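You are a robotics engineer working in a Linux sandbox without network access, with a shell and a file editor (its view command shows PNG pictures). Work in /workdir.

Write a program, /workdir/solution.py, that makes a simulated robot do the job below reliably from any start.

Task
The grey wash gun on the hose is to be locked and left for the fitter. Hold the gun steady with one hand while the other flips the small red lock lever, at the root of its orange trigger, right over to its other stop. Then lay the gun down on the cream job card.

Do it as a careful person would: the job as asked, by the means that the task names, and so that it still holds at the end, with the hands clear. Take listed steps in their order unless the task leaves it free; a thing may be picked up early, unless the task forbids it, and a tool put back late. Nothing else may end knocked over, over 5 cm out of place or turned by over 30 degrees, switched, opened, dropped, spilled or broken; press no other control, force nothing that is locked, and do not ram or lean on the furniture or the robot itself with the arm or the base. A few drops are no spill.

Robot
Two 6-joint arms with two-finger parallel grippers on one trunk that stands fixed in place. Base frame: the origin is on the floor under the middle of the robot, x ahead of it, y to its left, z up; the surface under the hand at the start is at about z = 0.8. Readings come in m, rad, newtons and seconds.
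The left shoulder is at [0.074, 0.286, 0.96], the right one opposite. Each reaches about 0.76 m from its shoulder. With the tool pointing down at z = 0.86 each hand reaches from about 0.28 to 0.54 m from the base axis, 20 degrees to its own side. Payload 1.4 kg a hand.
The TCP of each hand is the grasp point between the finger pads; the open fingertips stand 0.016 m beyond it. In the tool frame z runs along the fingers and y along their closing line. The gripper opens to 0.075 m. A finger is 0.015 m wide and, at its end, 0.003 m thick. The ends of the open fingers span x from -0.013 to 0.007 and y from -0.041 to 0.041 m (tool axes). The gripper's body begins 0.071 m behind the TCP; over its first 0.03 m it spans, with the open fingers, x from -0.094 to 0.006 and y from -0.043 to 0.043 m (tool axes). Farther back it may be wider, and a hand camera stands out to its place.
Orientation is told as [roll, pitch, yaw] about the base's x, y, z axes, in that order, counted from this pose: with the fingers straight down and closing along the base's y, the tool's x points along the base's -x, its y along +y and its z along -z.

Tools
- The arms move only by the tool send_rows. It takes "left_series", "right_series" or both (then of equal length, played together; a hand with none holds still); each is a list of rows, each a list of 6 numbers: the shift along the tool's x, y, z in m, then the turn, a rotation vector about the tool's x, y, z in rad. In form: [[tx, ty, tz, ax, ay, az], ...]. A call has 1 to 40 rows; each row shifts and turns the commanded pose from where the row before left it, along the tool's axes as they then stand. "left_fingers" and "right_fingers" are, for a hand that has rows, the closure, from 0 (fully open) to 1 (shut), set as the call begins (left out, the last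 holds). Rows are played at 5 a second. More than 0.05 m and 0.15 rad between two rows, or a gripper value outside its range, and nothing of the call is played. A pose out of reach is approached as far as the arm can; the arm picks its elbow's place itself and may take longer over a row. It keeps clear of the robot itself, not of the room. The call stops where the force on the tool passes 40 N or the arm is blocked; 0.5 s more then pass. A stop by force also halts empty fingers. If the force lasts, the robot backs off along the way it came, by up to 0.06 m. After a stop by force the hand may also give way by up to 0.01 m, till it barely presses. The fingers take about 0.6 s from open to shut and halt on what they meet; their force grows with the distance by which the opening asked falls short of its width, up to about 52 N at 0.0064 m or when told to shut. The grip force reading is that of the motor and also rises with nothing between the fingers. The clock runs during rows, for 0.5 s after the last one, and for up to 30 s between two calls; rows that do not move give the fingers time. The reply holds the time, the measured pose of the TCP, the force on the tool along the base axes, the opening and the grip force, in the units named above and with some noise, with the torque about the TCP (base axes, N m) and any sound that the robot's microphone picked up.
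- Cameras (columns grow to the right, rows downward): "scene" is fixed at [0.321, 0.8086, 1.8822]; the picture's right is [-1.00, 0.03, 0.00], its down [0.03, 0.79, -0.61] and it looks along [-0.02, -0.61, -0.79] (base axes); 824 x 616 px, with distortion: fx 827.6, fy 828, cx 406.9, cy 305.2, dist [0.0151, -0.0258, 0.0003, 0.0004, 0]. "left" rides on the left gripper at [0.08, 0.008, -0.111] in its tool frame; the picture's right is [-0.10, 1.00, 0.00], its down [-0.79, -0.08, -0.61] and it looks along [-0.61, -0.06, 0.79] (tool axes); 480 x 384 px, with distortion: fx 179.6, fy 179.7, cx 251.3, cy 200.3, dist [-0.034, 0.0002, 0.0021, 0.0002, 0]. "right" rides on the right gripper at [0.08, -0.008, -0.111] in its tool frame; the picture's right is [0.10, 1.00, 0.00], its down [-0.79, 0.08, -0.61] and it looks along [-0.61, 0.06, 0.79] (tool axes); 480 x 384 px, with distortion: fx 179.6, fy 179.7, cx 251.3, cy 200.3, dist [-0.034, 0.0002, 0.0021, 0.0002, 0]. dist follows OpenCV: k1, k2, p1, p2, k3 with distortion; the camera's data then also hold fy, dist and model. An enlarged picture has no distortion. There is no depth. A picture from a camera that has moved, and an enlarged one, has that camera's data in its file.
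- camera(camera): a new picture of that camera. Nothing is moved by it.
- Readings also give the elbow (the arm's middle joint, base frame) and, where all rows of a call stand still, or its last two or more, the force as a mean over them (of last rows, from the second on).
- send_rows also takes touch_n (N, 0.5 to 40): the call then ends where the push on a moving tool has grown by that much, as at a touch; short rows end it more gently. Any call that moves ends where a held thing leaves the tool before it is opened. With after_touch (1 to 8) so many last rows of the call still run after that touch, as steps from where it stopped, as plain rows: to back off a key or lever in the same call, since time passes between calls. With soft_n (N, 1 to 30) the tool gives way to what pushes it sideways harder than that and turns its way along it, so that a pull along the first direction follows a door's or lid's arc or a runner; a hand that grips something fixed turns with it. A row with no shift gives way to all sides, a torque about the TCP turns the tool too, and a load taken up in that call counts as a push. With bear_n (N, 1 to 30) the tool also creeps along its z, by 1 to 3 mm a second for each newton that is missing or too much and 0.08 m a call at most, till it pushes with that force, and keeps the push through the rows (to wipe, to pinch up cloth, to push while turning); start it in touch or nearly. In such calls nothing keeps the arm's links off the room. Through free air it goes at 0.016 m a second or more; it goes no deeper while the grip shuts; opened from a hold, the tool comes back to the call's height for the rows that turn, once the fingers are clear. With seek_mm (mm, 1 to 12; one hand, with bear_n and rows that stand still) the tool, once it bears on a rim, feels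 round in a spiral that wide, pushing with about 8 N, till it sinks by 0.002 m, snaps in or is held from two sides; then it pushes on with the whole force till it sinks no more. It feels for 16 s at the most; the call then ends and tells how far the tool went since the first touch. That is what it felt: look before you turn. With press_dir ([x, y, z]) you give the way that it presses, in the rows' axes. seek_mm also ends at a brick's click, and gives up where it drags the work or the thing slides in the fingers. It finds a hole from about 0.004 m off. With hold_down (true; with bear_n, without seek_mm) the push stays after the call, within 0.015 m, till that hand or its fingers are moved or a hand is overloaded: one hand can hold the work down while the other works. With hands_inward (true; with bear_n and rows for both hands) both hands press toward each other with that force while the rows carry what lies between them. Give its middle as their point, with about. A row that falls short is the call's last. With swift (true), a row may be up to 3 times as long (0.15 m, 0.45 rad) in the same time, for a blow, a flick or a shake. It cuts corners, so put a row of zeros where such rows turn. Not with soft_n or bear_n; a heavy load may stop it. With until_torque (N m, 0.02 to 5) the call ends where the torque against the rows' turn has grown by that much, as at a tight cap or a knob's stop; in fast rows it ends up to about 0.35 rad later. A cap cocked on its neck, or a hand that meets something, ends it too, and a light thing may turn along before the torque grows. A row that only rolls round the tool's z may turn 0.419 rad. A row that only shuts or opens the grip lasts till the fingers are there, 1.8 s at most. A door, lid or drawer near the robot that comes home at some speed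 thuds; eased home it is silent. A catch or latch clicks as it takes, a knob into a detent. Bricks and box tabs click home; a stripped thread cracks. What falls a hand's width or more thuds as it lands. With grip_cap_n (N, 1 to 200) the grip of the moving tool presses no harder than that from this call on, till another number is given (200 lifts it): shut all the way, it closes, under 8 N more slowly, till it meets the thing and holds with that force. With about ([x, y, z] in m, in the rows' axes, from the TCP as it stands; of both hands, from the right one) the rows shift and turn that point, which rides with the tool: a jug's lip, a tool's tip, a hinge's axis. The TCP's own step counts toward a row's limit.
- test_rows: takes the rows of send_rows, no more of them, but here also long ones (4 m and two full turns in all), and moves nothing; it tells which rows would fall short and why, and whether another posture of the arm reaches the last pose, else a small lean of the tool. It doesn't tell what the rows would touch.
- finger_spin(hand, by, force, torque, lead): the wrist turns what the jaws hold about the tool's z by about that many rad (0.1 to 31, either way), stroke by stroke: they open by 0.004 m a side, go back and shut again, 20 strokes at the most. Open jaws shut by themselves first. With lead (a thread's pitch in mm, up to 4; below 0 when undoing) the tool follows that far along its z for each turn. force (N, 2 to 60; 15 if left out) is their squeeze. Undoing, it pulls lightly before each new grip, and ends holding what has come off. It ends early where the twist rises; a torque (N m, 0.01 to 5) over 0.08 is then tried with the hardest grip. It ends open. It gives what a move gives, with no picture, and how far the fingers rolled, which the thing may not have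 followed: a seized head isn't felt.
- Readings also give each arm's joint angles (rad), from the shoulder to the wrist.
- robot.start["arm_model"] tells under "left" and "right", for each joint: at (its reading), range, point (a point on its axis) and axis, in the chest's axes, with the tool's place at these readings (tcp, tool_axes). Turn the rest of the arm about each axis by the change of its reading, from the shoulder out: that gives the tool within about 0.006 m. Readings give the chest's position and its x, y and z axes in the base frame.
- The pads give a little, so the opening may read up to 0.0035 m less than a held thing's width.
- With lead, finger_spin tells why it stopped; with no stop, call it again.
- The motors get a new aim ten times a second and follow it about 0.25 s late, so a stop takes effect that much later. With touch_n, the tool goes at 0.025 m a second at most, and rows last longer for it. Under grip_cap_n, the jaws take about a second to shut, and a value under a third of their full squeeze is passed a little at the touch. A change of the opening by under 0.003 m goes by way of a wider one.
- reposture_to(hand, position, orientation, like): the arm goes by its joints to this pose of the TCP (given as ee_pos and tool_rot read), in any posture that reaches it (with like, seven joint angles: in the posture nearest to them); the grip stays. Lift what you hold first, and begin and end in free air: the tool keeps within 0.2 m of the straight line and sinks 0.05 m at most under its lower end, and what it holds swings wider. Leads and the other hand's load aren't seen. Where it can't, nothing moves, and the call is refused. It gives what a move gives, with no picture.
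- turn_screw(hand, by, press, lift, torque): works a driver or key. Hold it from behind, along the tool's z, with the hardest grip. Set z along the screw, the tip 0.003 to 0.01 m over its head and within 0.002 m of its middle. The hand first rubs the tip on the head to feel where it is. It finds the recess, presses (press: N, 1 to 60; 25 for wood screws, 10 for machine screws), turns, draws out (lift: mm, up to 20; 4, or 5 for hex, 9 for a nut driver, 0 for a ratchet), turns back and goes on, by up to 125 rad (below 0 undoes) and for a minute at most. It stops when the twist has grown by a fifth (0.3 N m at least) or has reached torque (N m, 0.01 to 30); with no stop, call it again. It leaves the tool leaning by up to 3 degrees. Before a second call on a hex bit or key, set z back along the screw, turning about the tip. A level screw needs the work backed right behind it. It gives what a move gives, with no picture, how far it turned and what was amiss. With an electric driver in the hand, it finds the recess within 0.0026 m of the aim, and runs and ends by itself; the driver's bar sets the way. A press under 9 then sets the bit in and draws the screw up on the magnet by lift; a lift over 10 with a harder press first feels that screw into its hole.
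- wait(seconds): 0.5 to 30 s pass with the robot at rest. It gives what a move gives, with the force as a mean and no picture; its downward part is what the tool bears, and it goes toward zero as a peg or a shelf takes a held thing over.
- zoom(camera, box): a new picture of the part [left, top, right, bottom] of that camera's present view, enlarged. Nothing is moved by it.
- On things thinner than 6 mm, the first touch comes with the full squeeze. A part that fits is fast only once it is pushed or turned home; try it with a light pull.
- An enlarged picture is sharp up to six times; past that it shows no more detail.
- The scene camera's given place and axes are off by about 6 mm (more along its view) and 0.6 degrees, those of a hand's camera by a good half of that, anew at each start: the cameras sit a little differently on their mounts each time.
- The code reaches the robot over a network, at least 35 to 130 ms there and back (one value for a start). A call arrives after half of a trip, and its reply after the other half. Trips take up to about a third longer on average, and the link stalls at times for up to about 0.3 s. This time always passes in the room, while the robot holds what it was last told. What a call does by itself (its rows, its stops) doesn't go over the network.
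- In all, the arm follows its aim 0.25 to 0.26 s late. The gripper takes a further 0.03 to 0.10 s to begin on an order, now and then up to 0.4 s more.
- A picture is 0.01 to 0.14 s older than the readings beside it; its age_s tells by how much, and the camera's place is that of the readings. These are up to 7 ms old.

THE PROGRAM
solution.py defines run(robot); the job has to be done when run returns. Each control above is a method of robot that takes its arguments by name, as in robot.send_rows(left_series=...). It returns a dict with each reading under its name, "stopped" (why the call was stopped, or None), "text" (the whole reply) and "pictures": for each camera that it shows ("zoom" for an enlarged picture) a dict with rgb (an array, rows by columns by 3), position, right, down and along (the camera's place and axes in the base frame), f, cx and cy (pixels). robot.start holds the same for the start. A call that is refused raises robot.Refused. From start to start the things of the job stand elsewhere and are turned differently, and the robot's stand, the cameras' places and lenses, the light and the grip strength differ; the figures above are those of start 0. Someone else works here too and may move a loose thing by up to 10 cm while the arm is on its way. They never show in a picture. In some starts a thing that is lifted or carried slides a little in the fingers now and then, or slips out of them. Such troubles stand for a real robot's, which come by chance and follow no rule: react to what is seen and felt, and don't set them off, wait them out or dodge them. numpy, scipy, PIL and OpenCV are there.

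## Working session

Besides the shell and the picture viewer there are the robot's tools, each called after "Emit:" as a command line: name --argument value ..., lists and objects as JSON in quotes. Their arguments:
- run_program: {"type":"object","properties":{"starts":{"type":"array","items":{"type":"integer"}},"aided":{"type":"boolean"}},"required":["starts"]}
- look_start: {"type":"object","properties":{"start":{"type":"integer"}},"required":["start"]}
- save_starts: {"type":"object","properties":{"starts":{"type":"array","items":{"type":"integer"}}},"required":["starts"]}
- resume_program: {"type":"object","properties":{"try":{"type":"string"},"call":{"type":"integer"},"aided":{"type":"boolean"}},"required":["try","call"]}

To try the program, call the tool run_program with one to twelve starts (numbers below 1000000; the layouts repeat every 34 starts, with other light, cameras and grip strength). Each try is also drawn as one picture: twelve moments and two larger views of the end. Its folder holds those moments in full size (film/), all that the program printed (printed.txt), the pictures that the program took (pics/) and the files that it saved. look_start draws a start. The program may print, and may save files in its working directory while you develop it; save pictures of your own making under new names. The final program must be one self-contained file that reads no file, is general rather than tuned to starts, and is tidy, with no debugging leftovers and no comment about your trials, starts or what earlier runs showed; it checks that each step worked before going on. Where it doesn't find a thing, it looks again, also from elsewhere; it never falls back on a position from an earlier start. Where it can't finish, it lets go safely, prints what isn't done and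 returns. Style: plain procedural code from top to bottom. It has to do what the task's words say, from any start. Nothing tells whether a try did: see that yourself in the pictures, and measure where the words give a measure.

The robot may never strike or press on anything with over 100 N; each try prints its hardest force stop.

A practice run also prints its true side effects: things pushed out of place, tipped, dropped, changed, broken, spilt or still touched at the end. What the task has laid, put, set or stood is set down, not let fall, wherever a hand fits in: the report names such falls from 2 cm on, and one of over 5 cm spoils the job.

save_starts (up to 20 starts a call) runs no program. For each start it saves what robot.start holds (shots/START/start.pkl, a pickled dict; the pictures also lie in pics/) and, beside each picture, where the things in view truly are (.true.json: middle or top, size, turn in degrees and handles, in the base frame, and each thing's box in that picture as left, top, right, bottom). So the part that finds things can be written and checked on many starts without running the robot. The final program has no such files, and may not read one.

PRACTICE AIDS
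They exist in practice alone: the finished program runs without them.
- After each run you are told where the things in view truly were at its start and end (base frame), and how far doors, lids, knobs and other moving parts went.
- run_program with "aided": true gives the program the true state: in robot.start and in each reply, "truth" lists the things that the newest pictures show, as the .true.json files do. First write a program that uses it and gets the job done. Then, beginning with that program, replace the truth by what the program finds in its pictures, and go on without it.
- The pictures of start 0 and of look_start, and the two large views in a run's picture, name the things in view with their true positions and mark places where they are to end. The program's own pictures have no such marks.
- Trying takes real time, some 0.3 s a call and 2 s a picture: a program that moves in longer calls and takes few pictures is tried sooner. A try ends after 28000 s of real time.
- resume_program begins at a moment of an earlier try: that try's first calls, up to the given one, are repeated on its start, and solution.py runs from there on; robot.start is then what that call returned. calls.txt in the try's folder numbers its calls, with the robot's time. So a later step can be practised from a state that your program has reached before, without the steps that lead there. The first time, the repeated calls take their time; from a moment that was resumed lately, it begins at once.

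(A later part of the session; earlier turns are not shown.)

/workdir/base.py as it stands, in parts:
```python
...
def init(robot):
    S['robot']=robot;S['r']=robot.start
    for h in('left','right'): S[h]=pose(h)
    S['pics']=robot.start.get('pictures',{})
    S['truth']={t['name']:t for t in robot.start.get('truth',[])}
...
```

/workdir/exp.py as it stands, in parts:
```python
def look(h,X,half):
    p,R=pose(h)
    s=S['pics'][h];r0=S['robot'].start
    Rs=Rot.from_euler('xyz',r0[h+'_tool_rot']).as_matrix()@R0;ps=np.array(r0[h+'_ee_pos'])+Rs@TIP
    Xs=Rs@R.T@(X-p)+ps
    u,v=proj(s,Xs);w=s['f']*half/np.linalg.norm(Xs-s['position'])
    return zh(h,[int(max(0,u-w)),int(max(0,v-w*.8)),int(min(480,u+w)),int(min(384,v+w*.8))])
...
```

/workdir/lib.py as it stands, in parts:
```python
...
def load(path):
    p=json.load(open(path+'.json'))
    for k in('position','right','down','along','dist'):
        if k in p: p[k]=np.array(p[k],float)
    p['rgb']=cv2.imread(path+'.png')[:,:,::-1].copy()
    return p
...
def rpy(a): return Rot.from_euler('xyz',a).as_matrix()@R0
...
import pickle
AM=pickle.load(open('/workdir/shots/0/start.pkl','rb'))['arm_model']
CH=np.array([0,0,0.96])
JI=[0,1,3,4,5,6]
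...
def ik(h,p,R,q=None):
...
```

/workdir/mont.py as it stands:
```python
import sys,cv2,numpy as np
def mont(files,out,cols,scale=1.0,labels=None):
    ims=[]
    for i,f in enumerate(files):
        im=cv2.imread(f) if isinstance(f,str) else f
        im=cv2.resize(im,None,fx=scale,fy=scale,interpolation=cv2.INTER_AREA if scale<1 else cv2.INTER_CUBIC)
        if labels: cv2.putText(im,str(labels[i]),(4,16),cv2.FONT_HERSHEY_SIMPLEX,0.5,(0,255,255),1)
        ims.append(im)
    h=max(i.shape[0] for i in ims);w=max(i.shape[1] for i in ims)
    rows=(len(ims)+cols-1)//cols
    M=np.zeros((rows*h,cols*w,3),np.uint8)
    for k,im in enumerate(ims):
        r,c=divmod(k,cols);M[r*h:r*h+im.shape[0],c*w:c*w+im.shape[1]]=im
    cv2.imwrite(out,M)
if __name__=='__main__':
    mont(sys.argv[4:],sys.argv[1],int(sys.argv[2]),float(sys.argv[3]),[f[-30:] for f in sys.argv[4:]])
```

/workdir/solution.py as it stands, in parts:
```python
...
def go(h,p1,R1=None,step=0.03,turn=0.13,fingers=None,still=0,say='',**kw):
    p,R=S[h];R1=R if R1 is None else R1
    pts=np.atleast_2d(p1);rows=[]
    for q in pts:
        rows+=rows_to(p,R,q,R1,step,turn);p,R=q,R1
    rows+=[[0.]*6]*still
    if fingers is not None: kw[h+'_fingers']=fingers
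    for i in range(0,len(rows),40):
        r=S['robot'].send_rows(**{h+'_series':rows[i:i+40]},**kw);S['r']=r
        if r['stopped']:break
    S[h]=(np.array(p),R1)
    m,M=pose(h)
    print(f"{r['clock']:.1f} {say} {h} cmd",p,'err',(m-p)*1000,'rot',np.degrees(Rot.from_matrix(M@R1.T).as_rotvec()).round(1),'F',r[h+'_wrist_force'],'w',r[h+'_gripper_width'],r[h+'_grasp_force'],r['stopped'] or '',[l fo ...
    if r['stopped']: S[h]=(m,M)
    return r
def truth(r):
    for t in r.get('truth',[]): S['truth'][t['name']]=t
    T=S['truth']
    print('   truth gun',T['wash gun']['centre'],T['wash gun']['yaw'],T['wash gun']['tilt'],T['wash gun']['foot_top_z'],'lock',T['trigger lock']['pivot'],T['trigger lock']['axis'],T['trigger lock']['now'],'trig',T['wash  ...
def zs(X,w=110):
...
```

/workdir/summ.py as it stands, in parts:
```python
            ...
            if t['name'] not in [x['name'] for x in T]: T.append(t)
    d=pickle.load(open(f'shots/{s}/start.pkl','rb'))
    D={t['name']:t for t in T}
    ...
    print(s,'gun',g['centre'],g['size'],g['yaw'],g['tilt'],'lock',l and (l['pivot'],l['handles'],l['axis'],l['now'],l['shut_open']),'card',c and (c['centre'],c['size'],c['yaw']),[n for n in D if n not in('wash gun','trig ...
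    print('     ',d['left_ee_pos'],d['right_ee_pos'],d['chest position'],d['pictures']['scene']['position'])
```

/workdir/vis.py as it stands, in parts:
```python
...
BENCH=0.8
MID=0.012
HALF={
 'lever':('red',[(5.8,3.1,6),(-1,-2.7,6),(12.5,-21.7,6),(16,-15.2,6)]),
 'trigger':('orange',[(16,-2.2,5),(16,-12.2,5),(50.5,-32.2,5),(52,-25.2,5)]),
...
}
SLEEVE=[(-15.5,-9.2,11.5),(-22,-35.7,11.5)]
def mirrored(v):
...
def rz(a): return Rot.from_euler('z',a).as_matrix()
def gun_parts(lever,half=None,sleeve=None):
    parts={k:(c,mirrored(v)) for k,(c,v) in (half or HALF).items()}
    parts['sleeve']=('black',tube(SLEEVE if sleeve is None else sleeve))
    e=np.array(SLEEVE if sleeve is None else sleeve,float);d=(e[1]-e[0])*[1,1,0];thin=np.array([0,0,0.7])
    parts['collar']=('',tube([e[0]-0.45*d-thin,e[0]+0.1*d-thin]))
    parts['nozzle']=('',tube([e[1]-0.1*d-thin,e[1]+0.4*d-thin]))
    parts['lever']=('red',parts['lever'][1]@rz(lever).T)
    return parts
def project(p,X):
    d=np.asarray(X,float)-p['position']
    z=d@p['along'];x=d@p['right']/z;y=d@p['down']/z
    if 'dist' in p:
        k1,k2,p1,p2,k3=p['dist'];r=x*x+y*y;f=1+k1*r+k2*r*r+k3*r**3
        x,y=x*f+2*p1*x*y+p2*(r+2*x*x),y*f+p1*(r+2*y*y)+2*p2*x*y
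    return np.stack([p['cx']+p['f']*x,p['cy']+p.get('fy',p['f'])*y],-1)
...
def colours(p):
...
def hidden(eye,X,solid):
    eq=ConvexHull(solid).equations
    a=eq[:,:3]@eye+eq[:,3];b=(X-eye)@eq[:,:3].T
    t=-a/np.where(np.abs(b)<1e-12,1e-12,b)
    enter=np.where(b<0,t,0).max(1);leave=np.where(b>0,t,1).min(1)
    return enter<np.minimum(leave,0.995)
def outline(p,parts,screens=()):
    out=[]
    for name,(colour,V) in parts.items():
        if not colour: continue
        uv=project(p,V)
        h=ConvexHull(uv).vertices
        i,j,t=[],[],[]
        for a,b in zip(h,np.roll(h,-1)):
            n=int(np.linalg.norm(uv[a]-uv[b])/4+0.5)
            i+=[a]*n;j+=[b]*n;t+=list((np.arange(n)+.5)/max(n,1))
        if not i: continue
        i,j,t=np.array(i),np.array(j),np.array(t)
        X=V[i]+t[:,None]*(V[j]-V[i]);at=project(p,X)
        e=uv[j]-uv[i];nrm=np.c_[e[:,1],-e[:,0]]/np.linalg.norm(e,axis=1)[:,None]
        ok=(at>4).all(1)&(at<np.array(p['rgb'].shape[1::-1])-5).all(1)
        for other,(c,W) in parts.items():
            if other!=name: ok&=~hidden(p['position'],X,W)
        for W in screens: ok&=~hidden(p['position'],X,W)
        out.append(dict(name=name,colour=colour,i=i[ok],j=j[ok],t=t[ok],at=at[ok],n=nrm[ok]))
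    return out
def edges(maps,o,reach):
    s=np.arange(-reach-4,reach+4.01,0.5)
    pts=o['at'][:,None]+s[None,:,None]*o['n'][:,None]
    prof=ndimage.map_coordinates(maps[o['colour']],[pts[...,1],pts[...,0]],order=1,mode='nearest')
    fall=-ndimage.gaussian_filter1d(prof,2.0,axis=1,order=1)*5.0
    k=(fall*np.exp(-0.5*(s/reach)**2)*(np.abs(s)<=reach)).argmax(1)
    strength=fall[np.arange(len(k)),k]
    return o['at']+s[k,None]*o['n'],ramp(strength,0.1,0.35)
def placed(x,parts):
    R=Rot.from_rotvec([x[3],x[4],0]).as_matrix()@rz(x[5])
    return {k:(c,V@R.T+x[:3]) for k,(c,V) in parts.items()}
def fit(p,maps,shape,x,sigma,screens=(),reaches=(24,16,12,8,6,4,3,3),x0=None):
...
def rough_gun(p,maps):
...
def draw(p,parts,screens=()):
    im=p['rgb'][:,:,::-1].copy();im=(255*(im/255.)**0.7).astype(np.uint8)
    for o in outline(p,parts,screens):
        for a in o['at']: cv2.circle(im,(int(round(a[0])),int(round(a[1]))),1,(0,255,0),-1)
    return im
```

View /workdir/v/m1.png

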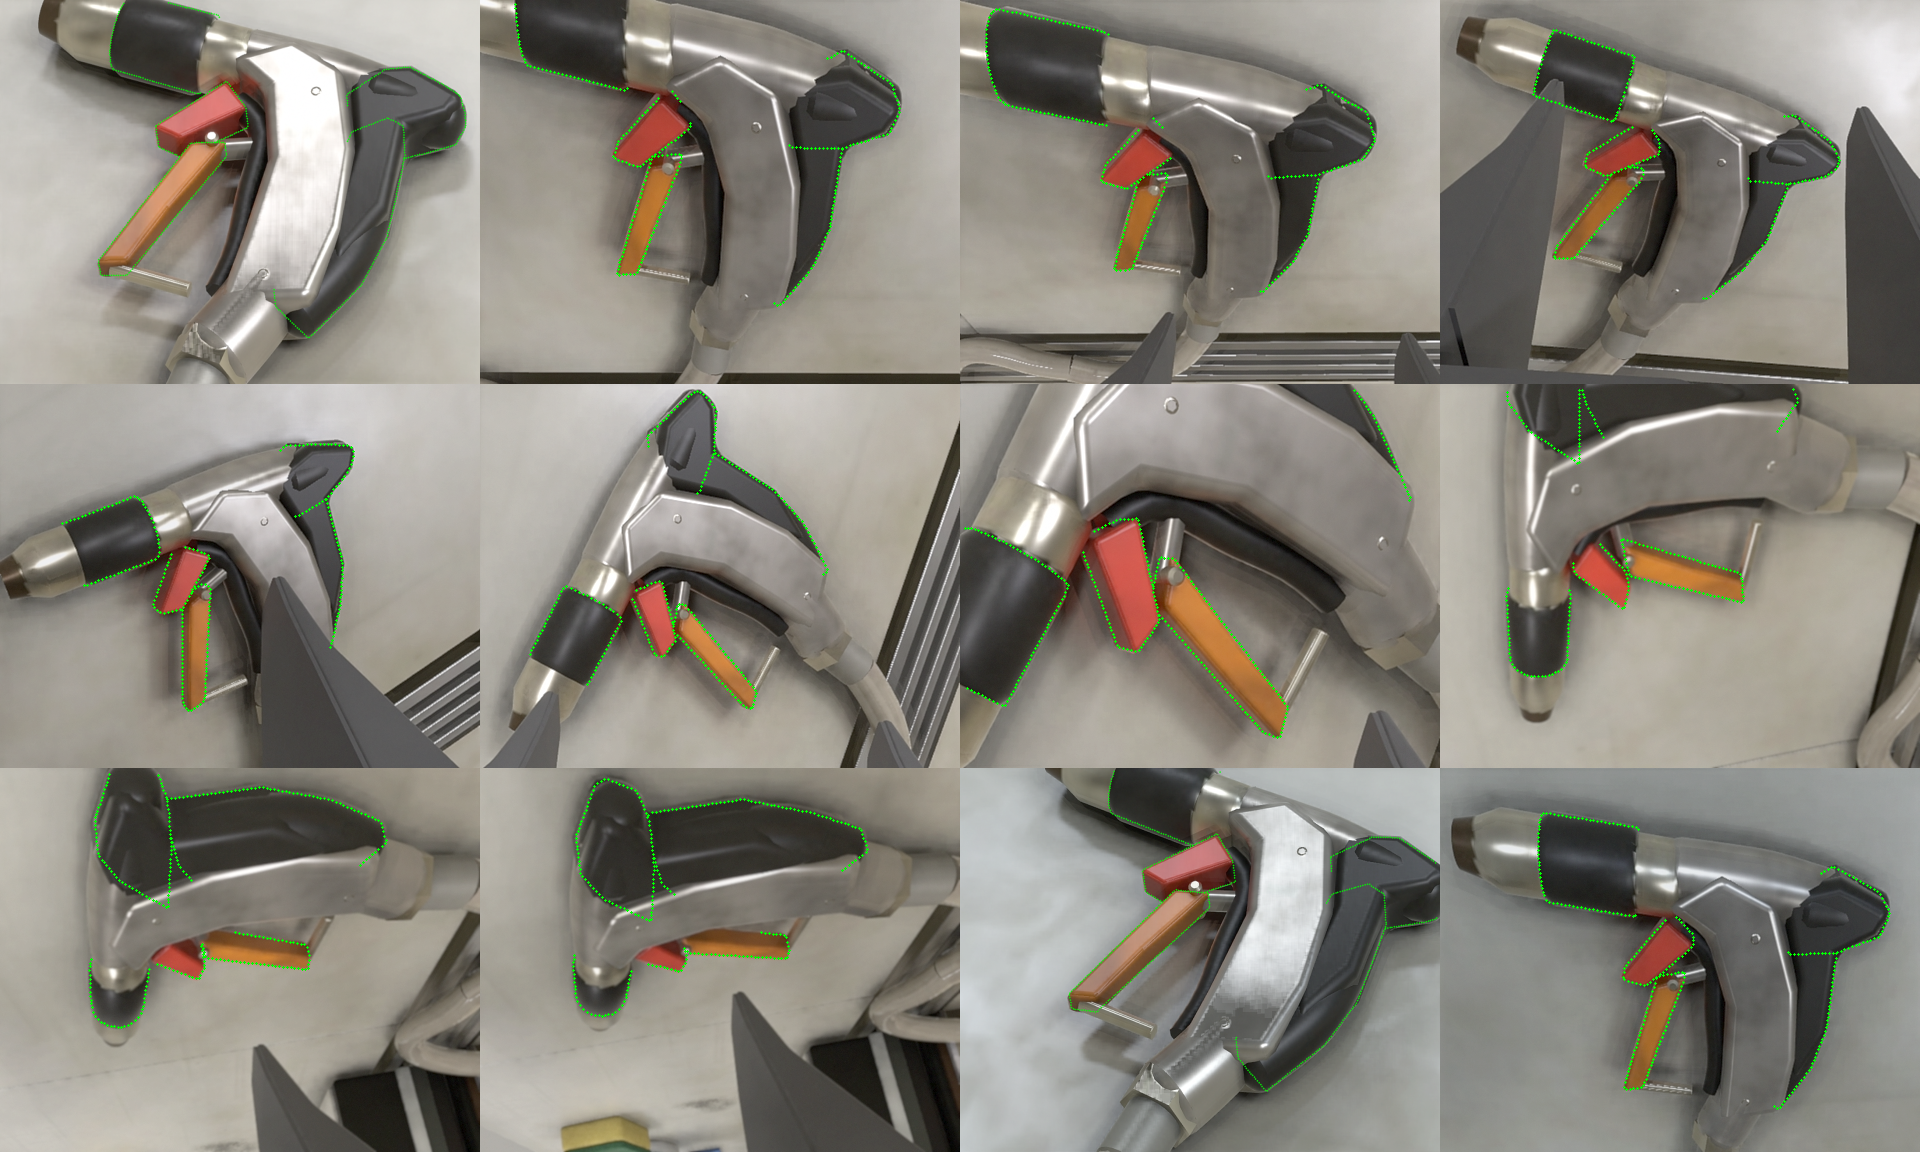

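```bash
cd /workdir; python3 - <<'E'
s=open('vis.py').read()
import re
a=s.index(" 'lever':('red'");b=s.index(" 'head':")
s=s[:a]+''' 'lever':('red',[(5.1,2.2,4.7),(-1.4,-4.2,7.0),(13.3,-23.3,5.0),(16.3,-15.8,4.9)]),
 'trigger':('orange',[(16.2,-2.6,3.3),(17.1,-12.5,3.4),(56.3,-32.9,3.4),(56.2,-25.4,3.0)]),
 'tail':('black',[(1.7,67,3),(8.4,64.6,2.3),(10.2,54.5,2.2),(-10.6,49.3,6.4),(-1.7,65.1,6.9),(1.3,64.6,8.3),(7.1,60.1,6.7),(-3.7,59.9,8.7),(9.6,48.8,9),(-6,42.6,10.9),(3,48,12),(8,36,11.5)]),
 'back':('black',[(9.9,49.5,7.1),(37.5,47.2,5.7),(54.8,41.8,2.7),(71.3,28.7,4),(11,45.3,12.1),(37.3,42.3,12.1),(52.4,36.4,8.6),(62.5,25.3,6.7),(14.4,35.1,9.5),(40,30,10),(62.2,18.1,4.5)]),
'''+s[b:]
s=s.replace("SLEEVE=[(-15.5,-9.2,11.5),(-22,-35.7,11.5)]","""SLEEVE=[(-15.6,-12.7,11.5),(-21.5,-39.0,11.2)]
FINGER={'tip':[(6.5,0,16),(6.5,1.8,15.5),(-6,0,16),(-6,1.8,15.5),(6.5,0,-12),(6.5,6.5,-12),(-33,0,-12),(-33,6.5,-12)],
 'root':[(6.5,0,-12),(6.5,6.5,-12),(-33,0,-12),(-33,6.5,-12),(6.5,2,-50),(6.5,23,-50),(-75,2,-50),(-75,23,-50)]}
def finger_parts(width,F=None):
    return {k+str(s):('black',(np.array(v,float)/1000+[0,width/2,0])*[1,s,1]) for k,v in (F or FINGER).items() for s in(1,-1)}""")
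s=s.replace("if other!=name: ok&=~hidden(p['position'],X,W)","if other!=name: ok&=~hidden(p['position'],X+(X-p['position'])*(c==colour),W)")
open('vis.py','w').write(s)
E
cat > baf.py <<'E'
from lib import load,np,cv2,json,pickle,rpy
from vis import *
from mont import mont
np.set_printoptions(precision=1,suppress=True,linewidth=170)
def totool(p,t,R):
    q=dict(p);q['position']=R.T@(p['position']-t)
    for k in('right','down','along'): q[k]=R.T@p[k]
    return q
V=[]
sg=np.array([.003,.003,.003,.006,.006,.006])
for s in range(34):
    d=pickle.load(open(f'shots/{s}/start.pkl','rb'))
    for h in('left','right'):
        p=totool(d['pictures'][h],np.array(d[h+'_ee_pos']),rpy(d[h+'_tool_rot']))
        V.append(dict(p=p,w=0.075,f=f'{s}{h}'))
for f,t,r,w in(('004_start17/pics/004_zoom',[0.3962,0.1993,0.8816],[0,0.002,0],0.075),('004_start17/pics/010_zoom',[0.3997,0.1991,0.8779],[0.012,0,1.494],0),('003_start9/pics/004_zoom',None,'right',0.075),('003_start9/pics/006_zoom',None,'left',0.075)):
    if t is None:
        d=pickle.load(open(f'shots/9/start.pkl','rb'));t,r=d[r+'_ee_pos'],d[r+'_tool_rot']
    V.append(dict(p=totool(load('runs/'+f),np.array(t),rpy(r)),w=w,f=f))
for v in V:
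    v['m']={'black':colours(v['p'])['black']}
    v['x'],q,_=fit(v['p'],v['m'],lambda x:placed(x,finger_parts(v['w'])),np.zeros(6),sg,reaches=(8,6,4,3,3) if 'dist' in v['p'] else (24,16,8,6,4,3))
th=np.array([FINGER['tip']+FINGER['root'][4:]],float).ravel();th0=th.copy()
ps=np.full((12,3),2.0);ps[[0,2],1]=0.05;ps[:4]=np.minimum(ps[:4],0.5);ps[8:]=5;ps=ps.ravel()
def unpack(th):
    a=th.reshape(-1,3);return {'tip':a[:8],'root':a[4:]}
for it,reach in enumerate((4,4,3,3,3,2,2,2)):
    A=np.diag(1/ps**2);b=(th-th0)/ps**2;keep=[];tot=[]
    for v in V:
        base=finger_parts(v['w'],unpack(th));pert=[finger_parts(v['w'],unpack(th+d*0.01)) for d in np.eye(len(th))]
        p=v['p'];x=v['x'];rc=reach*(1 if 'dist' in p else 2)
        O=outline(p,placed(x,base));E=[edges(v['m'],o,rc) for o in O]
        goal=np.vstack([e[0] for e in E]);w=np.concatenate([e[1] for e in E]);n=np.vstack([o['n'] for o in O])
        def miss(x,P):
            X=np.vstack([P[o['name']][1][o['i']]*(1-o['t'][:,None])+P[o['name']][1][o['j']]*o['t'][:,None] for o in O])
            return ((project(p,placed(x,{'a':(0,X)})['a'][1])-goal)*n).sum(1)
        r=miss(x,base);c=rc/3
        Jx=np.array([(miss(x+d*1e-5,base)-r)/1e-5 for d in np.eye(6)]).T
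        Jt=np.array([(miss(x,P)-r)/0.01 for P in pert]).T
        W=w/(1+(r/c)**2)/(1.5*c)**2
        Hxx=Jx.T@(W[:,None]*Jx)+np.diag(1/sg**2);Hxt=Jx.T@(W[:,None]*Jt);gx=Jx.T@(W*r)+x/sg**2
        Hi=np.linalg.inv(Hxx)
        A+=Jt.T@(W[:,None]*Jt)-Hxt.T@Hi@Hxt;b+=Jt.T@(W*r)-Hxt.T@Hi@gx
        keep.append((Hi,Hxt,gx));tot.append(np.mean(w*(np.abs(r)<1.)));v['q']=tot[-1]
    dt=-np.linalg.solve(A,b);th=th+dt
    for v,(Hi,Hxt,gx) in zip(V,keep): v['x']=v['x']-Hi@(gx+Hxt@dt)
    print(it,np.mean(tot).round(3),np.abs(dt).max().round(2))
print([tuple(float(round(a,1)) for a in r) for r in th.reshape(-1,3)])
X=np.array([v['x'] for v in V[:68]]);print(X.mean(0)*1000,X.std(0)*1000)
for v in V[18:20]+V[34:36]+V[68:]: print(v['f'],v['x']*1000,round(v['q'],2))
mont([draw(v['p'],placed(v['x'],finger_parts(v['w'],unpack(th)))) for v in V[68:]],'v/m1.png',4)
E
time python3 baf.py
```

```text
0 0.413 16.16
1 0.526 1.72
2 0.56 0.68
3 0.566 0.44
4 0.576 0.45
5 0.592 0.67
6 0.592 0.5
7 0.594 0.33
[(6.2, 0.0, 15.0), (6.2, 1.6, 15.0), (-5.4, 0.1, 14.7), (-6.0, 1.8, 15.5), (6.5, 0.0, -12.0), (7.0, 6.1, -12.4), (-30.4, 1.1, -12.0), (-33.0, 6.5, -12.0), (6.5, 2.0, -50.0), (7.2, 23.0, -52.9), (-59.6, 1.4, -55.0), (-79.4, 26.7, -47.2)]
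[ 0.2 -0.6 -1.5  0.2 -0.  -0.3] [3.  2.2 2.6 3.6 2.4 1.9]
9left [ 2.7  0.2 -2.7 -2.1 -3.8 -0.2] 0.63
9right [-3.4  2.   1.9  3.6  0.5 -3. ] 0.6
17left [-0.8 -3.2 -0.   0.2  0.5  1.4] 0.66
17right [-0.6 -1.2  3.4 -0.1  2.   0.5] 0.58
004_start17/pics/004_zoom [-0.9 -2.9  2.   1.3  6.   1.7] 0.85
004_start17/pics/010_zoom [ 0.4 -2.2 -1.9 -0.2  0.9  0.4] 0.97
003_start9/pics/004_zoom [-3.7  2.2  3.2  2.8 -0.1 -2.2] 0.59
003_start9/pics/006_zoom [ 2.4  0.5 -1.6 -3.1 -5.  -2. ] 0.51
real	0m26.611s
user	0m26.054s
sys	0m0.455s
```

View /workdir/v/m1.png

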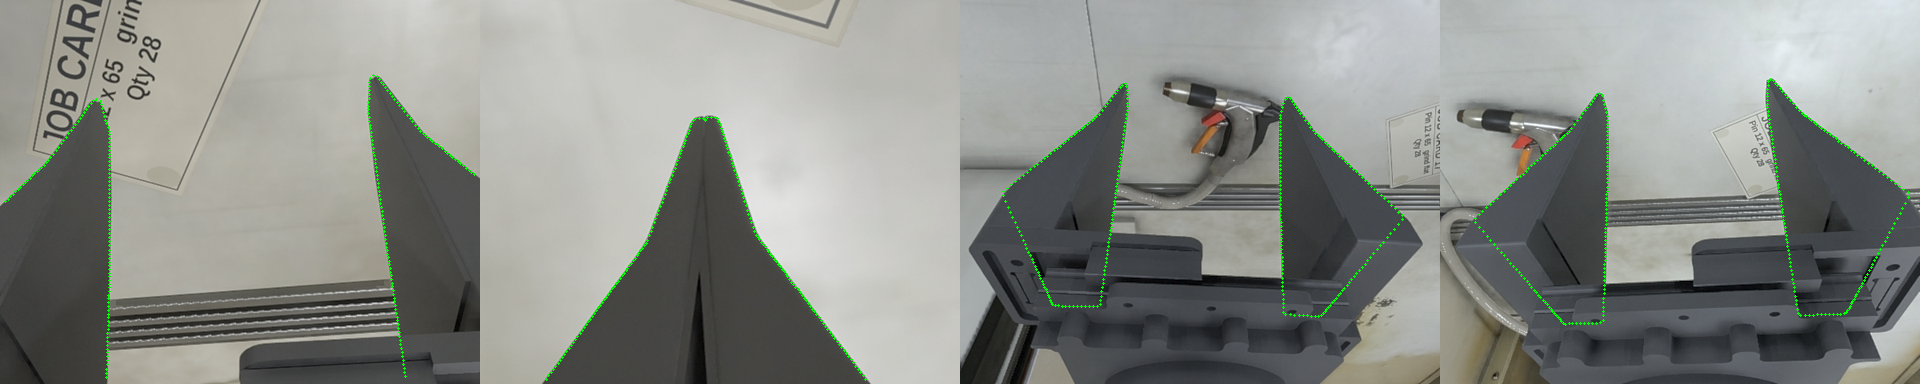

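```bash
cd /workdir; cat > t.py <<'E'
from lib import *
import lib
np.set_printoptions(precision=1,suppress=True,linewidth=170)
log,am=pickle.load(open('runs/006_start17/log.pkl','rb'));lib.AM.update(am)
for hh in('right','left'):
    prev=None;D=[]
    for L in log[1:]:
        h=L['h'];q=np.array(L['q'])[JI]
        if h!=hh: continue
        qc,_,_=ik(h,L['cmd'][0]-L['cmd'][1][:,2]*0.016,L['cmd'][1],q)
        qm,_,_=ik(h,L['meas'][0]-L['meas'][1][:,2]*0.016,L['meas'][1],q)
        if prev is not None and L['say']!='dither': D.append(np.r_[qm-prev,qc-qm]*1000)
        prev=qm
    D=np.array(D)
    print(hh,[(np.median(D[D[:,j]<-4,6+j]).round(1).item(),np.median(D[D[:,j]>4,6+j]).round(1).item()) for j in range(6)])
E
python3 t.py 2>&1 | grep -E "^(right|left)"
python3 - <<'E'
s=open('/workdir/vis.py').read()
a=s.index("FINGER={");b=s.index("def finger_parts")
s=s[:a]+'''FINGER={'tip':[(6.2,0,15),(6.2,1.6,15),(-5.4,0,14.7),(-6,1.8,15),(6.5,0,-12),(7,6.1,-12.4),(-30.4,1.1,-12),(-33,6.5,-12)],
 'root':[(6.5,0,-12),(7,6.1,-12.4),(-30.4,1.1,-12),(-33,6.5,-12),(6.5,2,-50),(7.2,23,-53),(-59.6,1.4,-55),(-79.4,26.7,-47)]}
'''+s[b:]
open('/workdir/vis.py','w').write(s)
E
```

```text
right [(-2.3, 3.9), (-11.0, 11.6), (-11.1, 4.5), (-4.6, 10.4), (nan, 6.8), (-5.1, 5.6)]
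left [(-4.1, 2.4), (-13.3, 10.9), (-9.3, 5.8), (-2.6, 6.1), (nan, nan), (-5.8, 1.6)]
```

```bash
cd /workdir; cat > mot.py <<'E'

DOWN=np.diag([-1.,1,-1])
TIP=np.array([0,0,0.015])
JOINTS=[0,1,3,4,5,6]
LAG_LOW=np.array([-3,-11,-10,-4,-7,-5])/1000
LAG_HIGH=np.array([3,11,5,8,7,4])/1000
S={}
def attitude(heading,lean,side=0):
    return Rot.from_euler('ZXY',[heading,side,lean],degrees=True).as_matrix()@DOWN
def turn_between(A,B): return Rot.from_matrix(B@A.T).as_rotvec()
def read_pose(hand):
    r=S['reading'];R=Rot.from_euler('xyz',r[hand+'_tool_rot']).as_matrix()@DOWN
    return np.array(r[hand+'_ee_pos'])+R@TIP,R
def jacobian(hand):
    m=S['arms'][hand];q=S['reading'][hand+'_joint angles']
    R=np.array(S['reading']['chest axes']).T;t=np.array(S['reading']['chest position']);tip=read_pose(hand)[0];J=[]
    for j in JOINTS:
        a=np.array(m['axis'][j]);a=a/np.linalg.norm(a);p=np.array(m['point'][j])
        J.append(np.r_[np.cross(R@a,tip-R@p-t),R@a])
        Q=Rot.from_rotvec(a*(q[j]-m['at'][j])).as_matrix()
        t=t+R@(p-Q@p);R=R@Q
    return np.array(J).T
def rows_through(start,poses,step,turn=0.12):
    rows=[];p,R=start
    for p1,R1 in poses:
        rv=Rot.from_matrix(R.T@R1).as_rotvec()
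        n=max(1,int(np.ceil(max(np.linalg.norm(p1-p)/step,np.linalg.norm(rv)/turn))))
        for i in range(n):
            A=R@Rot.from_rotvec(rv*i/n).as_matrix();B=R@Rot.from_rotvec(rv*(i+1)/n).as_matrix()
            rows.append(np.r_[A.T@((p1-p)/n-(B-A)@TIP),rv/n].tolist())
        p,R=p1,R1
    return rows
def reachable(hand,poses):
    rows=rows_through(S['aim'][hand],poses,0.04)
    if len(rows)>40: rows=rows_through(S['aim'][hand],poses,1.0,3.0)
    r=S['robot'].test_rows(**{hand+'_series':rows})
    if 'fall short' in r['text']: print('   unreachable',r['text'])
    return 'fall short' not in r['text']
def send(hand,poses,step=0.03,fingers=None,rest=0,**options):
    rows=rows_through(S['aim'][hand],poses,step)+[[0.]*6]*rest
    if fingers is not None: options[hand+'_fingers']=fingers
    for i in range(0,len(rows),40):
        r=S['reading']=S['robot'].send_rows(**{hand+'_series':rows[i:i+40]},**options)
        extra=[l for l in r['text'].split('\n') if not l.startswith(('left_','right_','chest','clock','left joints','right joints','stops so'))]
        if extra: print('   !!',extra)
        if r['stopped'] or 'out of reach' in r['text']:
            S['aim'][hand]=read_pose(hand)
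            return False
    S['aim'][hand]=poses[-1]
    return True
def glide(hand,points,R1=None,step=0.01,say='',**options):
    J=jacobian(hand);p,R=read_pose(hand);a,A=S['aim'][hand]
    R1=R if R1 is None else R1
    lag=np.linalg.solve(J,np.r_[a-p,turn_between(R,A)]);poses=[]
    for p1 in np.atleast_2d(points):
        dq=np.linalg.solve(J,np.r_[p1-p,turn_between(R,R1)])
        full=np.where(dq>0,np.maximum(lag,LAG_HIGH),np.minimum(lag,LAG_LOW))
        lag=lag+(full-lag)*np.clip(np.abs(dq)/0.003,0,1)
        d=J@lag
        poses.append((p1+d[:3],Rot.from_rotvec(d[3:]).as_matrix()@R1));p,R=p1,R1
    ok=send(hand,poses,step,**options)
    m,M=read_pose(hand);r=S['reading']
    print(f"{r['clock']:.1f} {say} {hand}",(p*1000).round(1),'err',((m-p)*1000).round(1),'rot',np.degrees(turn_between(R1,M)).round(1),'F',r[hand+'_wrist_force'],'w',r[hand+'_gripper_width'],r[hand+'_grasp_force'])
    return ok
def tool_frame(hand):
    p,R=read_pose(hand)
    return p-R@TIP,R
def camera_now(hand):
    t,R=tool_frame(hand);c=dict(S['lens'][hand])
    c['position']=t+R@c['position']
    for k in('right','down','along'): c[k]=R@c[k]
    return c
def in_tool(p,hand):
    t,R=tool_frame(hand);c=dict(p);c['position']=R.T@(p['position']-t)
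    for k in('right','down','along'): c[k]=R.T@p[k]
    return c
def zoom_on(name,cam,points,margin):
    uv=project(cam,points);h,w=cam['rgb'].shape[:2]
    mid=(uv.min(0)+uv.max(0))/2
    half=max(np.ptp(uv[:,0]),np.ptp(uv[:,1])*w/h)/2+margin*cam['f']/np.linalg.norm(np.mean(points,0)-cam['position'])
    half=np.clip(half,w/12,w/2)*np.array([1,h/w]);mid=np.clip(mid,half,np.array([w,h])-half)
    r=S['robot'].zoom(camera=name,box=[int(v) for v in np.r_[mid-half,mid+half]])
    S['last']=r
    return r['pictures']['zoom']
def calibrate(hand):
    w=S['reading'][hand+'_gripper_width']
    t,R=tool_frame(hand)
    p=in_tool(zoom_on(hand,camera_now(hand),np.array([[0.006,s*0.04,z] for s in(1,-1) for z in(0.015,-0.012)])@R.T+t,0.012),hand)
    x,q,sd=fit(p,colours(p),lambda x:placed(x,finger_parts(w)),np.zeros(6),np.array([.003,.003,.003,.006,.006,.006]))
    print('mount',hand,(x*1000).round(1),q)
    S['mount'][hand]=x
def frame_of(x): return x[:3],Rot.from_rotvec([x[3],x[4],0]).as_matrix()@rz(x[5])
def true_tip(hand):
    t,R=tool_frame(hand);m,M=frame_of(S['mount'][hand])
    return t+R@(m+M@TIP),R@M
def finger_screens(hand):
    t,R=tool_frame(hand);w=S['reading'][hand+'_gripper_width']
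    grow=np.array([[a,b,c] for a in(-1,1) for b in(-1,1) for c in(-1,1)])*0.0012
    return [(V[:,None]+grow).reshape(-1,3)@R.T+t for c,V in placed(S['mount'][hand],finger_parts(w)).values()]
def gun_shape(x): return placed(x,gun_parts(x[6]))
def snap(p,maps,x,screens,span):
    O=outline(p,gun_shape(x),screens);s=np.arange(-span,span+1,3.);score=0
    for o in O:
        m=cv2.GaussianBlur(maps[o['colour']],(0,0),3)
        for sign in(1,-1):
            a=o['at']-sign*4*o['n']
            u=np.clip(a[:,0,None,None]+s[None,None,:],0,m.shape[1]-1).astype(int);v=np.clip(a[:,1,None,None]+s[None,:,None],0,m.shape[0]-1).astype(int)
            score=score+sign*m[v,u].sum(0)*(1 if o['colour']=='black' else 2)
    j,i=np.unravel_index(np.argmax(score),score.shape)
    x=x.copy();x[:3]+=(s[i]*p['right']+s[j]*p['down'])*((x[:3]-p['position'])@p['along'])/p['f']
    return x
GUN_BOX=np.array([[-28,-45,0],[-10,66,0],[10,66,0],[70,30,0],[58,-33,0]])/1000
def look(name,x,margin=0.02,free=1e-4):
    cam=S['lens']['scene'] if name=='scene' else camera_now(name)
    t,R=frame_of(x)
    p=zoom_on(name,cam,GUN_BOX@R.T+t,margin);maps=colours(p)
    screens=[] if name=='scene' else finger_screens(name)
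    sg=np.array([.03,.03,.006,.012,.012,.2,free]) if name=='scene' else np.array([.02,.02,.012,.06,.06,.08,free])
    x=snap(p,maps,x,screens,90)
    x0=x.copy();x0[2:5]=[BENCH+MID,0,0]
    x,q,sd=fit(p,maps,gun_shape,x,sg,screens,x0=x0)
    S['n']=S.get('n',0)+1;cv2.imwrite(f"fit{S['n']:02d}_{name}.png",draw(p,gun_shape(x),screens))
    print(f"   look{S['n']}",name,(x[:3]*1000).round(1),np.degrees(x[3:]).round(1),{k[:3]:v[0] for k,v in sorted(q.items())},end=' ')
    if name!='scene':
        a,A=relative(name,x);print('tip',(a*1000).round(1),'att',Rot.from_matrix(A@DOWN).as_euler('ZXY',degrees=True).round(1),end='')
    print();tr()
    return x
def tr():
    T={t['name']:t for t in S['last'].get('truth',[])}
    if 'trigger lock' in T and 'wash gun trigger' in T and 'wash gun' in T:
        l,t,g=T['trigger lock'],T['wash gun trigger'],T['wash gun'];d=np.subtract(g['centre'],l['pivot'])
        print('      truth',l['pivot'],'yaw %.0f'%(np.degrees(np.arctan2(d[1],d[0]))+8.5),l['axis'],'lock',l['now'],'trig',t['now'],g['foot_top_z'])
def relative(hand,x):
    t,R=frame_of(x);p,M=true_tip(hand)
    return R.T@(p-t),R.T@M
def aim_for(hand,x,points,A1=None):
    a,A=relative(hand,x);p,R=read_pose(hand);Z=rz(x[5])
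    return p+(np.asarray(points)-a)@Z.T,(R if A1 is None else Z@A1@A.T@Z.T@R)
def begin(robot):
    S.clear();r=robot.start
    S.update(robot=robot,reading=r,arms=r['arm_model'],aim={},mount={},lens={'scene':r['pictures']['scene']})
    for h in('left','right'):
        S['aim'][h]=read_pose(h);S['lens'][h]=in_tool(r['pictures'][h],h)
E
cat > exp.py <<'E'
np.set_printoptions(precision=4,suppress=True,linewidth=170)
def mm(*a): return np.array(a,float)/1000
def run(robot):
    begin(robot)
    calibrate('left');calibrate('right')
    p=S['lens']['scene'];x=rough_gun(p,colours(p));x=look('scene',x)
    g=x.copy();g[2:5]=[0.812,0,0];t,Z=frame_of(g)
    AL=attitude(-100,-35)
    send('left',[(t+Z@mm(1,62,65),Z@AL)],fingers=0.4)
    xl=look('left',g)
    glide('left',*aim_for('left',xl,mm(2,68,30),AL));xl=look('left',xl)
    glide('left',*aim_for('left',xl,mm(2,68,-5),AL));xl=look('left',xl)
    glide('left',*aim_for('left',xl,mm(1,56,-6),AL));xl=look('left',xl)
    send('left',[S['aim']['left']],fingers=1,rest=4);xl=look('left',xl);print(S['reading']['text'])
    x=look('scene',x)
    g=x.copy();g[2:5]=[0.812,0,0];t,Z=frame_of(g)
    AR=attitude(-85,18,15)
    send('right',[(t+Z@mm(0,-32,55),Z@AR)],fingers=1)
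    xr=look('right',g)
    glide('right',*aim_for('right',xr,mm(3,-31,22),AR));xr=look('right',xr,0.005)
    glide('right',*aim_for('right',xr,mm(3,-31,-6),AR));xr=look('right',xr,0.005)
    for a in(0,8,16,24,32,40):
        c=rz(np.radians(a))@mm(7.5,-19,-6)+mm(0.5,-6,0)
        glide('right',*aim_for('right',xr,c,AR),say=f'arc {a}');xr=look('right',xr,0.005,0.3)
    glide('right',*aim_for('right',xr,mm(5,-32,-5),AR));xr=look('right',xr,0.005,0.3)
    glide('right',*aim_for('right',xr,mm(5,-32,30),AR));xr=look('right',xr,0.005,0.3)
    send('right',[(np.array([0.28,-0.2,0.95]),attitude(-30,0))])
    p,R=read_pose('left')
    for dz in(10,25,45):
        glide('left',p+mm(0,0,dz),R);xl=look('left',xl);look('scene',x)
    glide('left',p+mm(-30,120,45),R);xl=look('left',xl);x[:3]+=mm(-30,120,30);look('scene',x)
    robot.camera(camera='scene')
E
cat vis.py mot.py exp.py > solution.py
cat > fm.py <<'E'
import sys,glob,cv2,os
from mont import mont
d=sys.argv[1];sel=sys.argv[2] if len(sys.argv)>2 else ':'
w=int(sys.argv[3]) if len(sys.argv)>3 else 400
fs=sorted(glob.glob(d+'/fit*.png')+glob.glob(d+'/*/fit*.png'))
fs=eval(f'fs[{sel}]') if ':' in sel else [fs[int(i)-1] for i in sel.split(',')]
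ims=[cv2.resize(cv2.imread(f),(w,int(w*.8)),interpolation=cv2.INTER_AREA) for f in fs]
mont(ims,'/workdir/v/m1.png',max(1,min(len(ims),1600//w)),1,[os.path.basename(f)[3:-4] for f in fs])
E
```

```text
(no output)
```

Emit:
run_program --starts '[18]' --aided true

```text
start 18: the program ran to its end; ended at 48 s after 50 calls; force stops 0; side effects: wash gun is still touched; picture: runs/008_start18/film.png
truly, at the start (base frame, m): wash gun middle [0.459, -0.078, 0.811], turned -120.0 degrees; trigger lock middle [0.405, -0.078, 0.812], turned to 0.0 degrees (shut 0.0, open 30.0); job card middle [0.386, 0.2, 0.8], turned 134.0 degrees; wash gun trigger middle [0.436, -0.086, 0.812], turned to -0.0 degrees (shut 0.0, open 14.0); sponge middle [0.32, -0.44, 0.816]
truly, at the end (base frame, m): wash gun middle [0.429, 0.029, 0.845], turned 78.0 degrees; trigger lock middle [0.379, 0.035, 0.843], turned to 30.0 degrees (shut 0.0, open 30.0); job card middle [0.386, 0.2, 0.8], turned 134.0 degrees; wash gun trigger middle [0.406, 0.023, 0.841], turned to -0.0 degrees (shut 0.0, open 14.0); sponge middle [0.32, -0.44, 0.816]; spray bottle trigger middle [0.337, -0.546, 1.025], turned to -0.0 degrees (shut 0.0, open 20.0); spray bottle middle [0.35, -0.58, 0.935], turned -70.0 degrees; pin rack middle [0.665, 0.42, 0.812], turned -90.0 degrees
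truly, parts that move: trigger lock turns from 0 (shut) to 30 (open) degrees: 0 at the start, 0 to 30 on the way, 30 at the end; wash gun trigger turns from 0 (shut) to 14 (open) degrees: -0 at the start, -0 to -0 on the way, -0 at the end; spray bottle trigger turns from 0 (shut) to 20 (open) degrees: -0 at the start, -0 to -0 on the way, -0 at the end
4] {'bac': 0.86, 'lev': 0.61, 'sle': 0.89, 'tai': 0.67, 'tri': 0.86} tip [  5.6 -33.2  28. ] att [-85.5  15.1  18.1]
      truth [0.396, -0.078, 0.812] yaw -1 [0.01, 0.01, 1.0] lock 30.0 trig -0.0 [0.798, 0.825]
36.2  left [402.1  -3.1 810.9] err [-4.4  3.4 -6.1] rot [ 1.3  1.1 -0.1] F [-4.0, 2.9, -2.7] w 0.0174 59.9
   look19 left [389.2 -65.1 806.8] [ 2.7  3.3 -1.7 -0. ] {'bac': 0.28, 'sle': 0.86, 'tai': 0.53} tip [ 3.3 68.1 -7. ] att [-100.    -0.7  -35.6]
      truth [0.392, -0.075, 0.813] yaw -0 [0.02, -0.02, 1.0] lock 30.0 trig -0.0 [0.796, 0.827]
   look20 scene [390.9 -77.6 820.4] [-0.3  1.3  0.5 -0. ] {'bac': 0.57, 'lev': 0.05, 'sle': 0.56, 'tai': 0.14, 'tri': 0.72} 
      truth [0.392, -0.075, 0.813] yaw -0 [0.02, -0.02, 1.0] lock 30.0 trig -0.0 [0.796, 0.827]
38.7  left [402.1  -3.1 825.9] err [-5.9  4.7 -5.8] rot [1.6 1.7 0.2] F [-0.7, 0.0, -5.2] w 0.0174 60.2
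   look21 left [387.9 -65.8 817.3] [ 6.5  3.9 -2.3 -0. ] {'bac': 0.43, 'sle': 0.79, 'tai': 0.68} tip [ 2.  70.2 -6.9] att [-99.2  -0.  -39. ]
      truth [0.39, -0.074, 0.823] yaw 0 [0.03, -0.09, 1.0] lock 30.0 trig -0.0 [0.799, 0.843]
   look22 scene [380.2 -79.  818. ] [-0.2  0.5  2.1 -0. ] {'bac': 0.61, 'lev': 0.05, 'sle': 0.48, 'tai': 0.05, 'tri': 0.69} 
      truth [0.39, -0.074, 0.823] yaw 0 [0.03, -0.09, 1.0] lock 30.0 trig -0.0 [0.799, 0.843]
41.2  left [402.1  -3.1 845.9] err [-3.2  4.2 -1.2] rot [1.2 1.3 0.2] F [0.7, -0.9, -5.8] w 0.0171 59.8
   look23 left [382.4 -95.9 830.5] [ 2.4  1.3  0.9 -0. ] {'bac': 0.35, 'sle': 0.0, 'tai': 0.6} tip [ 14.2 100.1   8.3] att [-102.3   -2.9  -35.8]
      truth [0.391, -0.074, 0.838] yaw -1 [0.0, -0.22, 0.98] lock 30.0 trig -0.0 [0.806, 0.867]
   look24 scene [367.  -84.8 811. ] [ 0.3  0.2  1.2 -0. ] {'bac': 0.24, 'lev': 0.12, 'sle': 0.47, 'tai': 0.02, 'tri': 0.54} 
      truth [0.393, -0.075, 0.84] yaw -0 [-0.02, -0.26, 0.97] lock 30.0 trig -0.0 [0.804, 0.874]
46.0  left [372.1 116.9 845.9] err [ 3.7 -5.4  9. ] rot [-1.3 -0.9 -0.4] F [1.2, -1.6, -3.5] w 0.017 60.7
   look25 left [384.9 -77.3 805.9] [ 0.5 -1.   1.  -0. ] {'bac': 0.36, 'lev': 0.0, 'sle': 0.0, 'tai': 0.08, 'tri': 0.0} tip [ -8.4 192.2  45.4] att [-103.1   -2.9  -36.4]
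      truth [0.369, 0.04, 0.844] yaw -2 [-0.06, -0.3, 0.95] lock 30.0 trig -0.0 [0.803, 0.887]
   look26 scene [339.2  35.4 812.5] [ 0.3 -0.1  1.7 -0. ] {'bac': 0.18, 'lev': 0.16, 'sle': 0.27, 'tai': 0.02, 'tri': 0.42} 
      truth [0.369, 0.04, 0.844] yaw -2 [-0.06, -0.3, 0.95] lock 30.0 trig -0.0 [0.802, 0.887]
```

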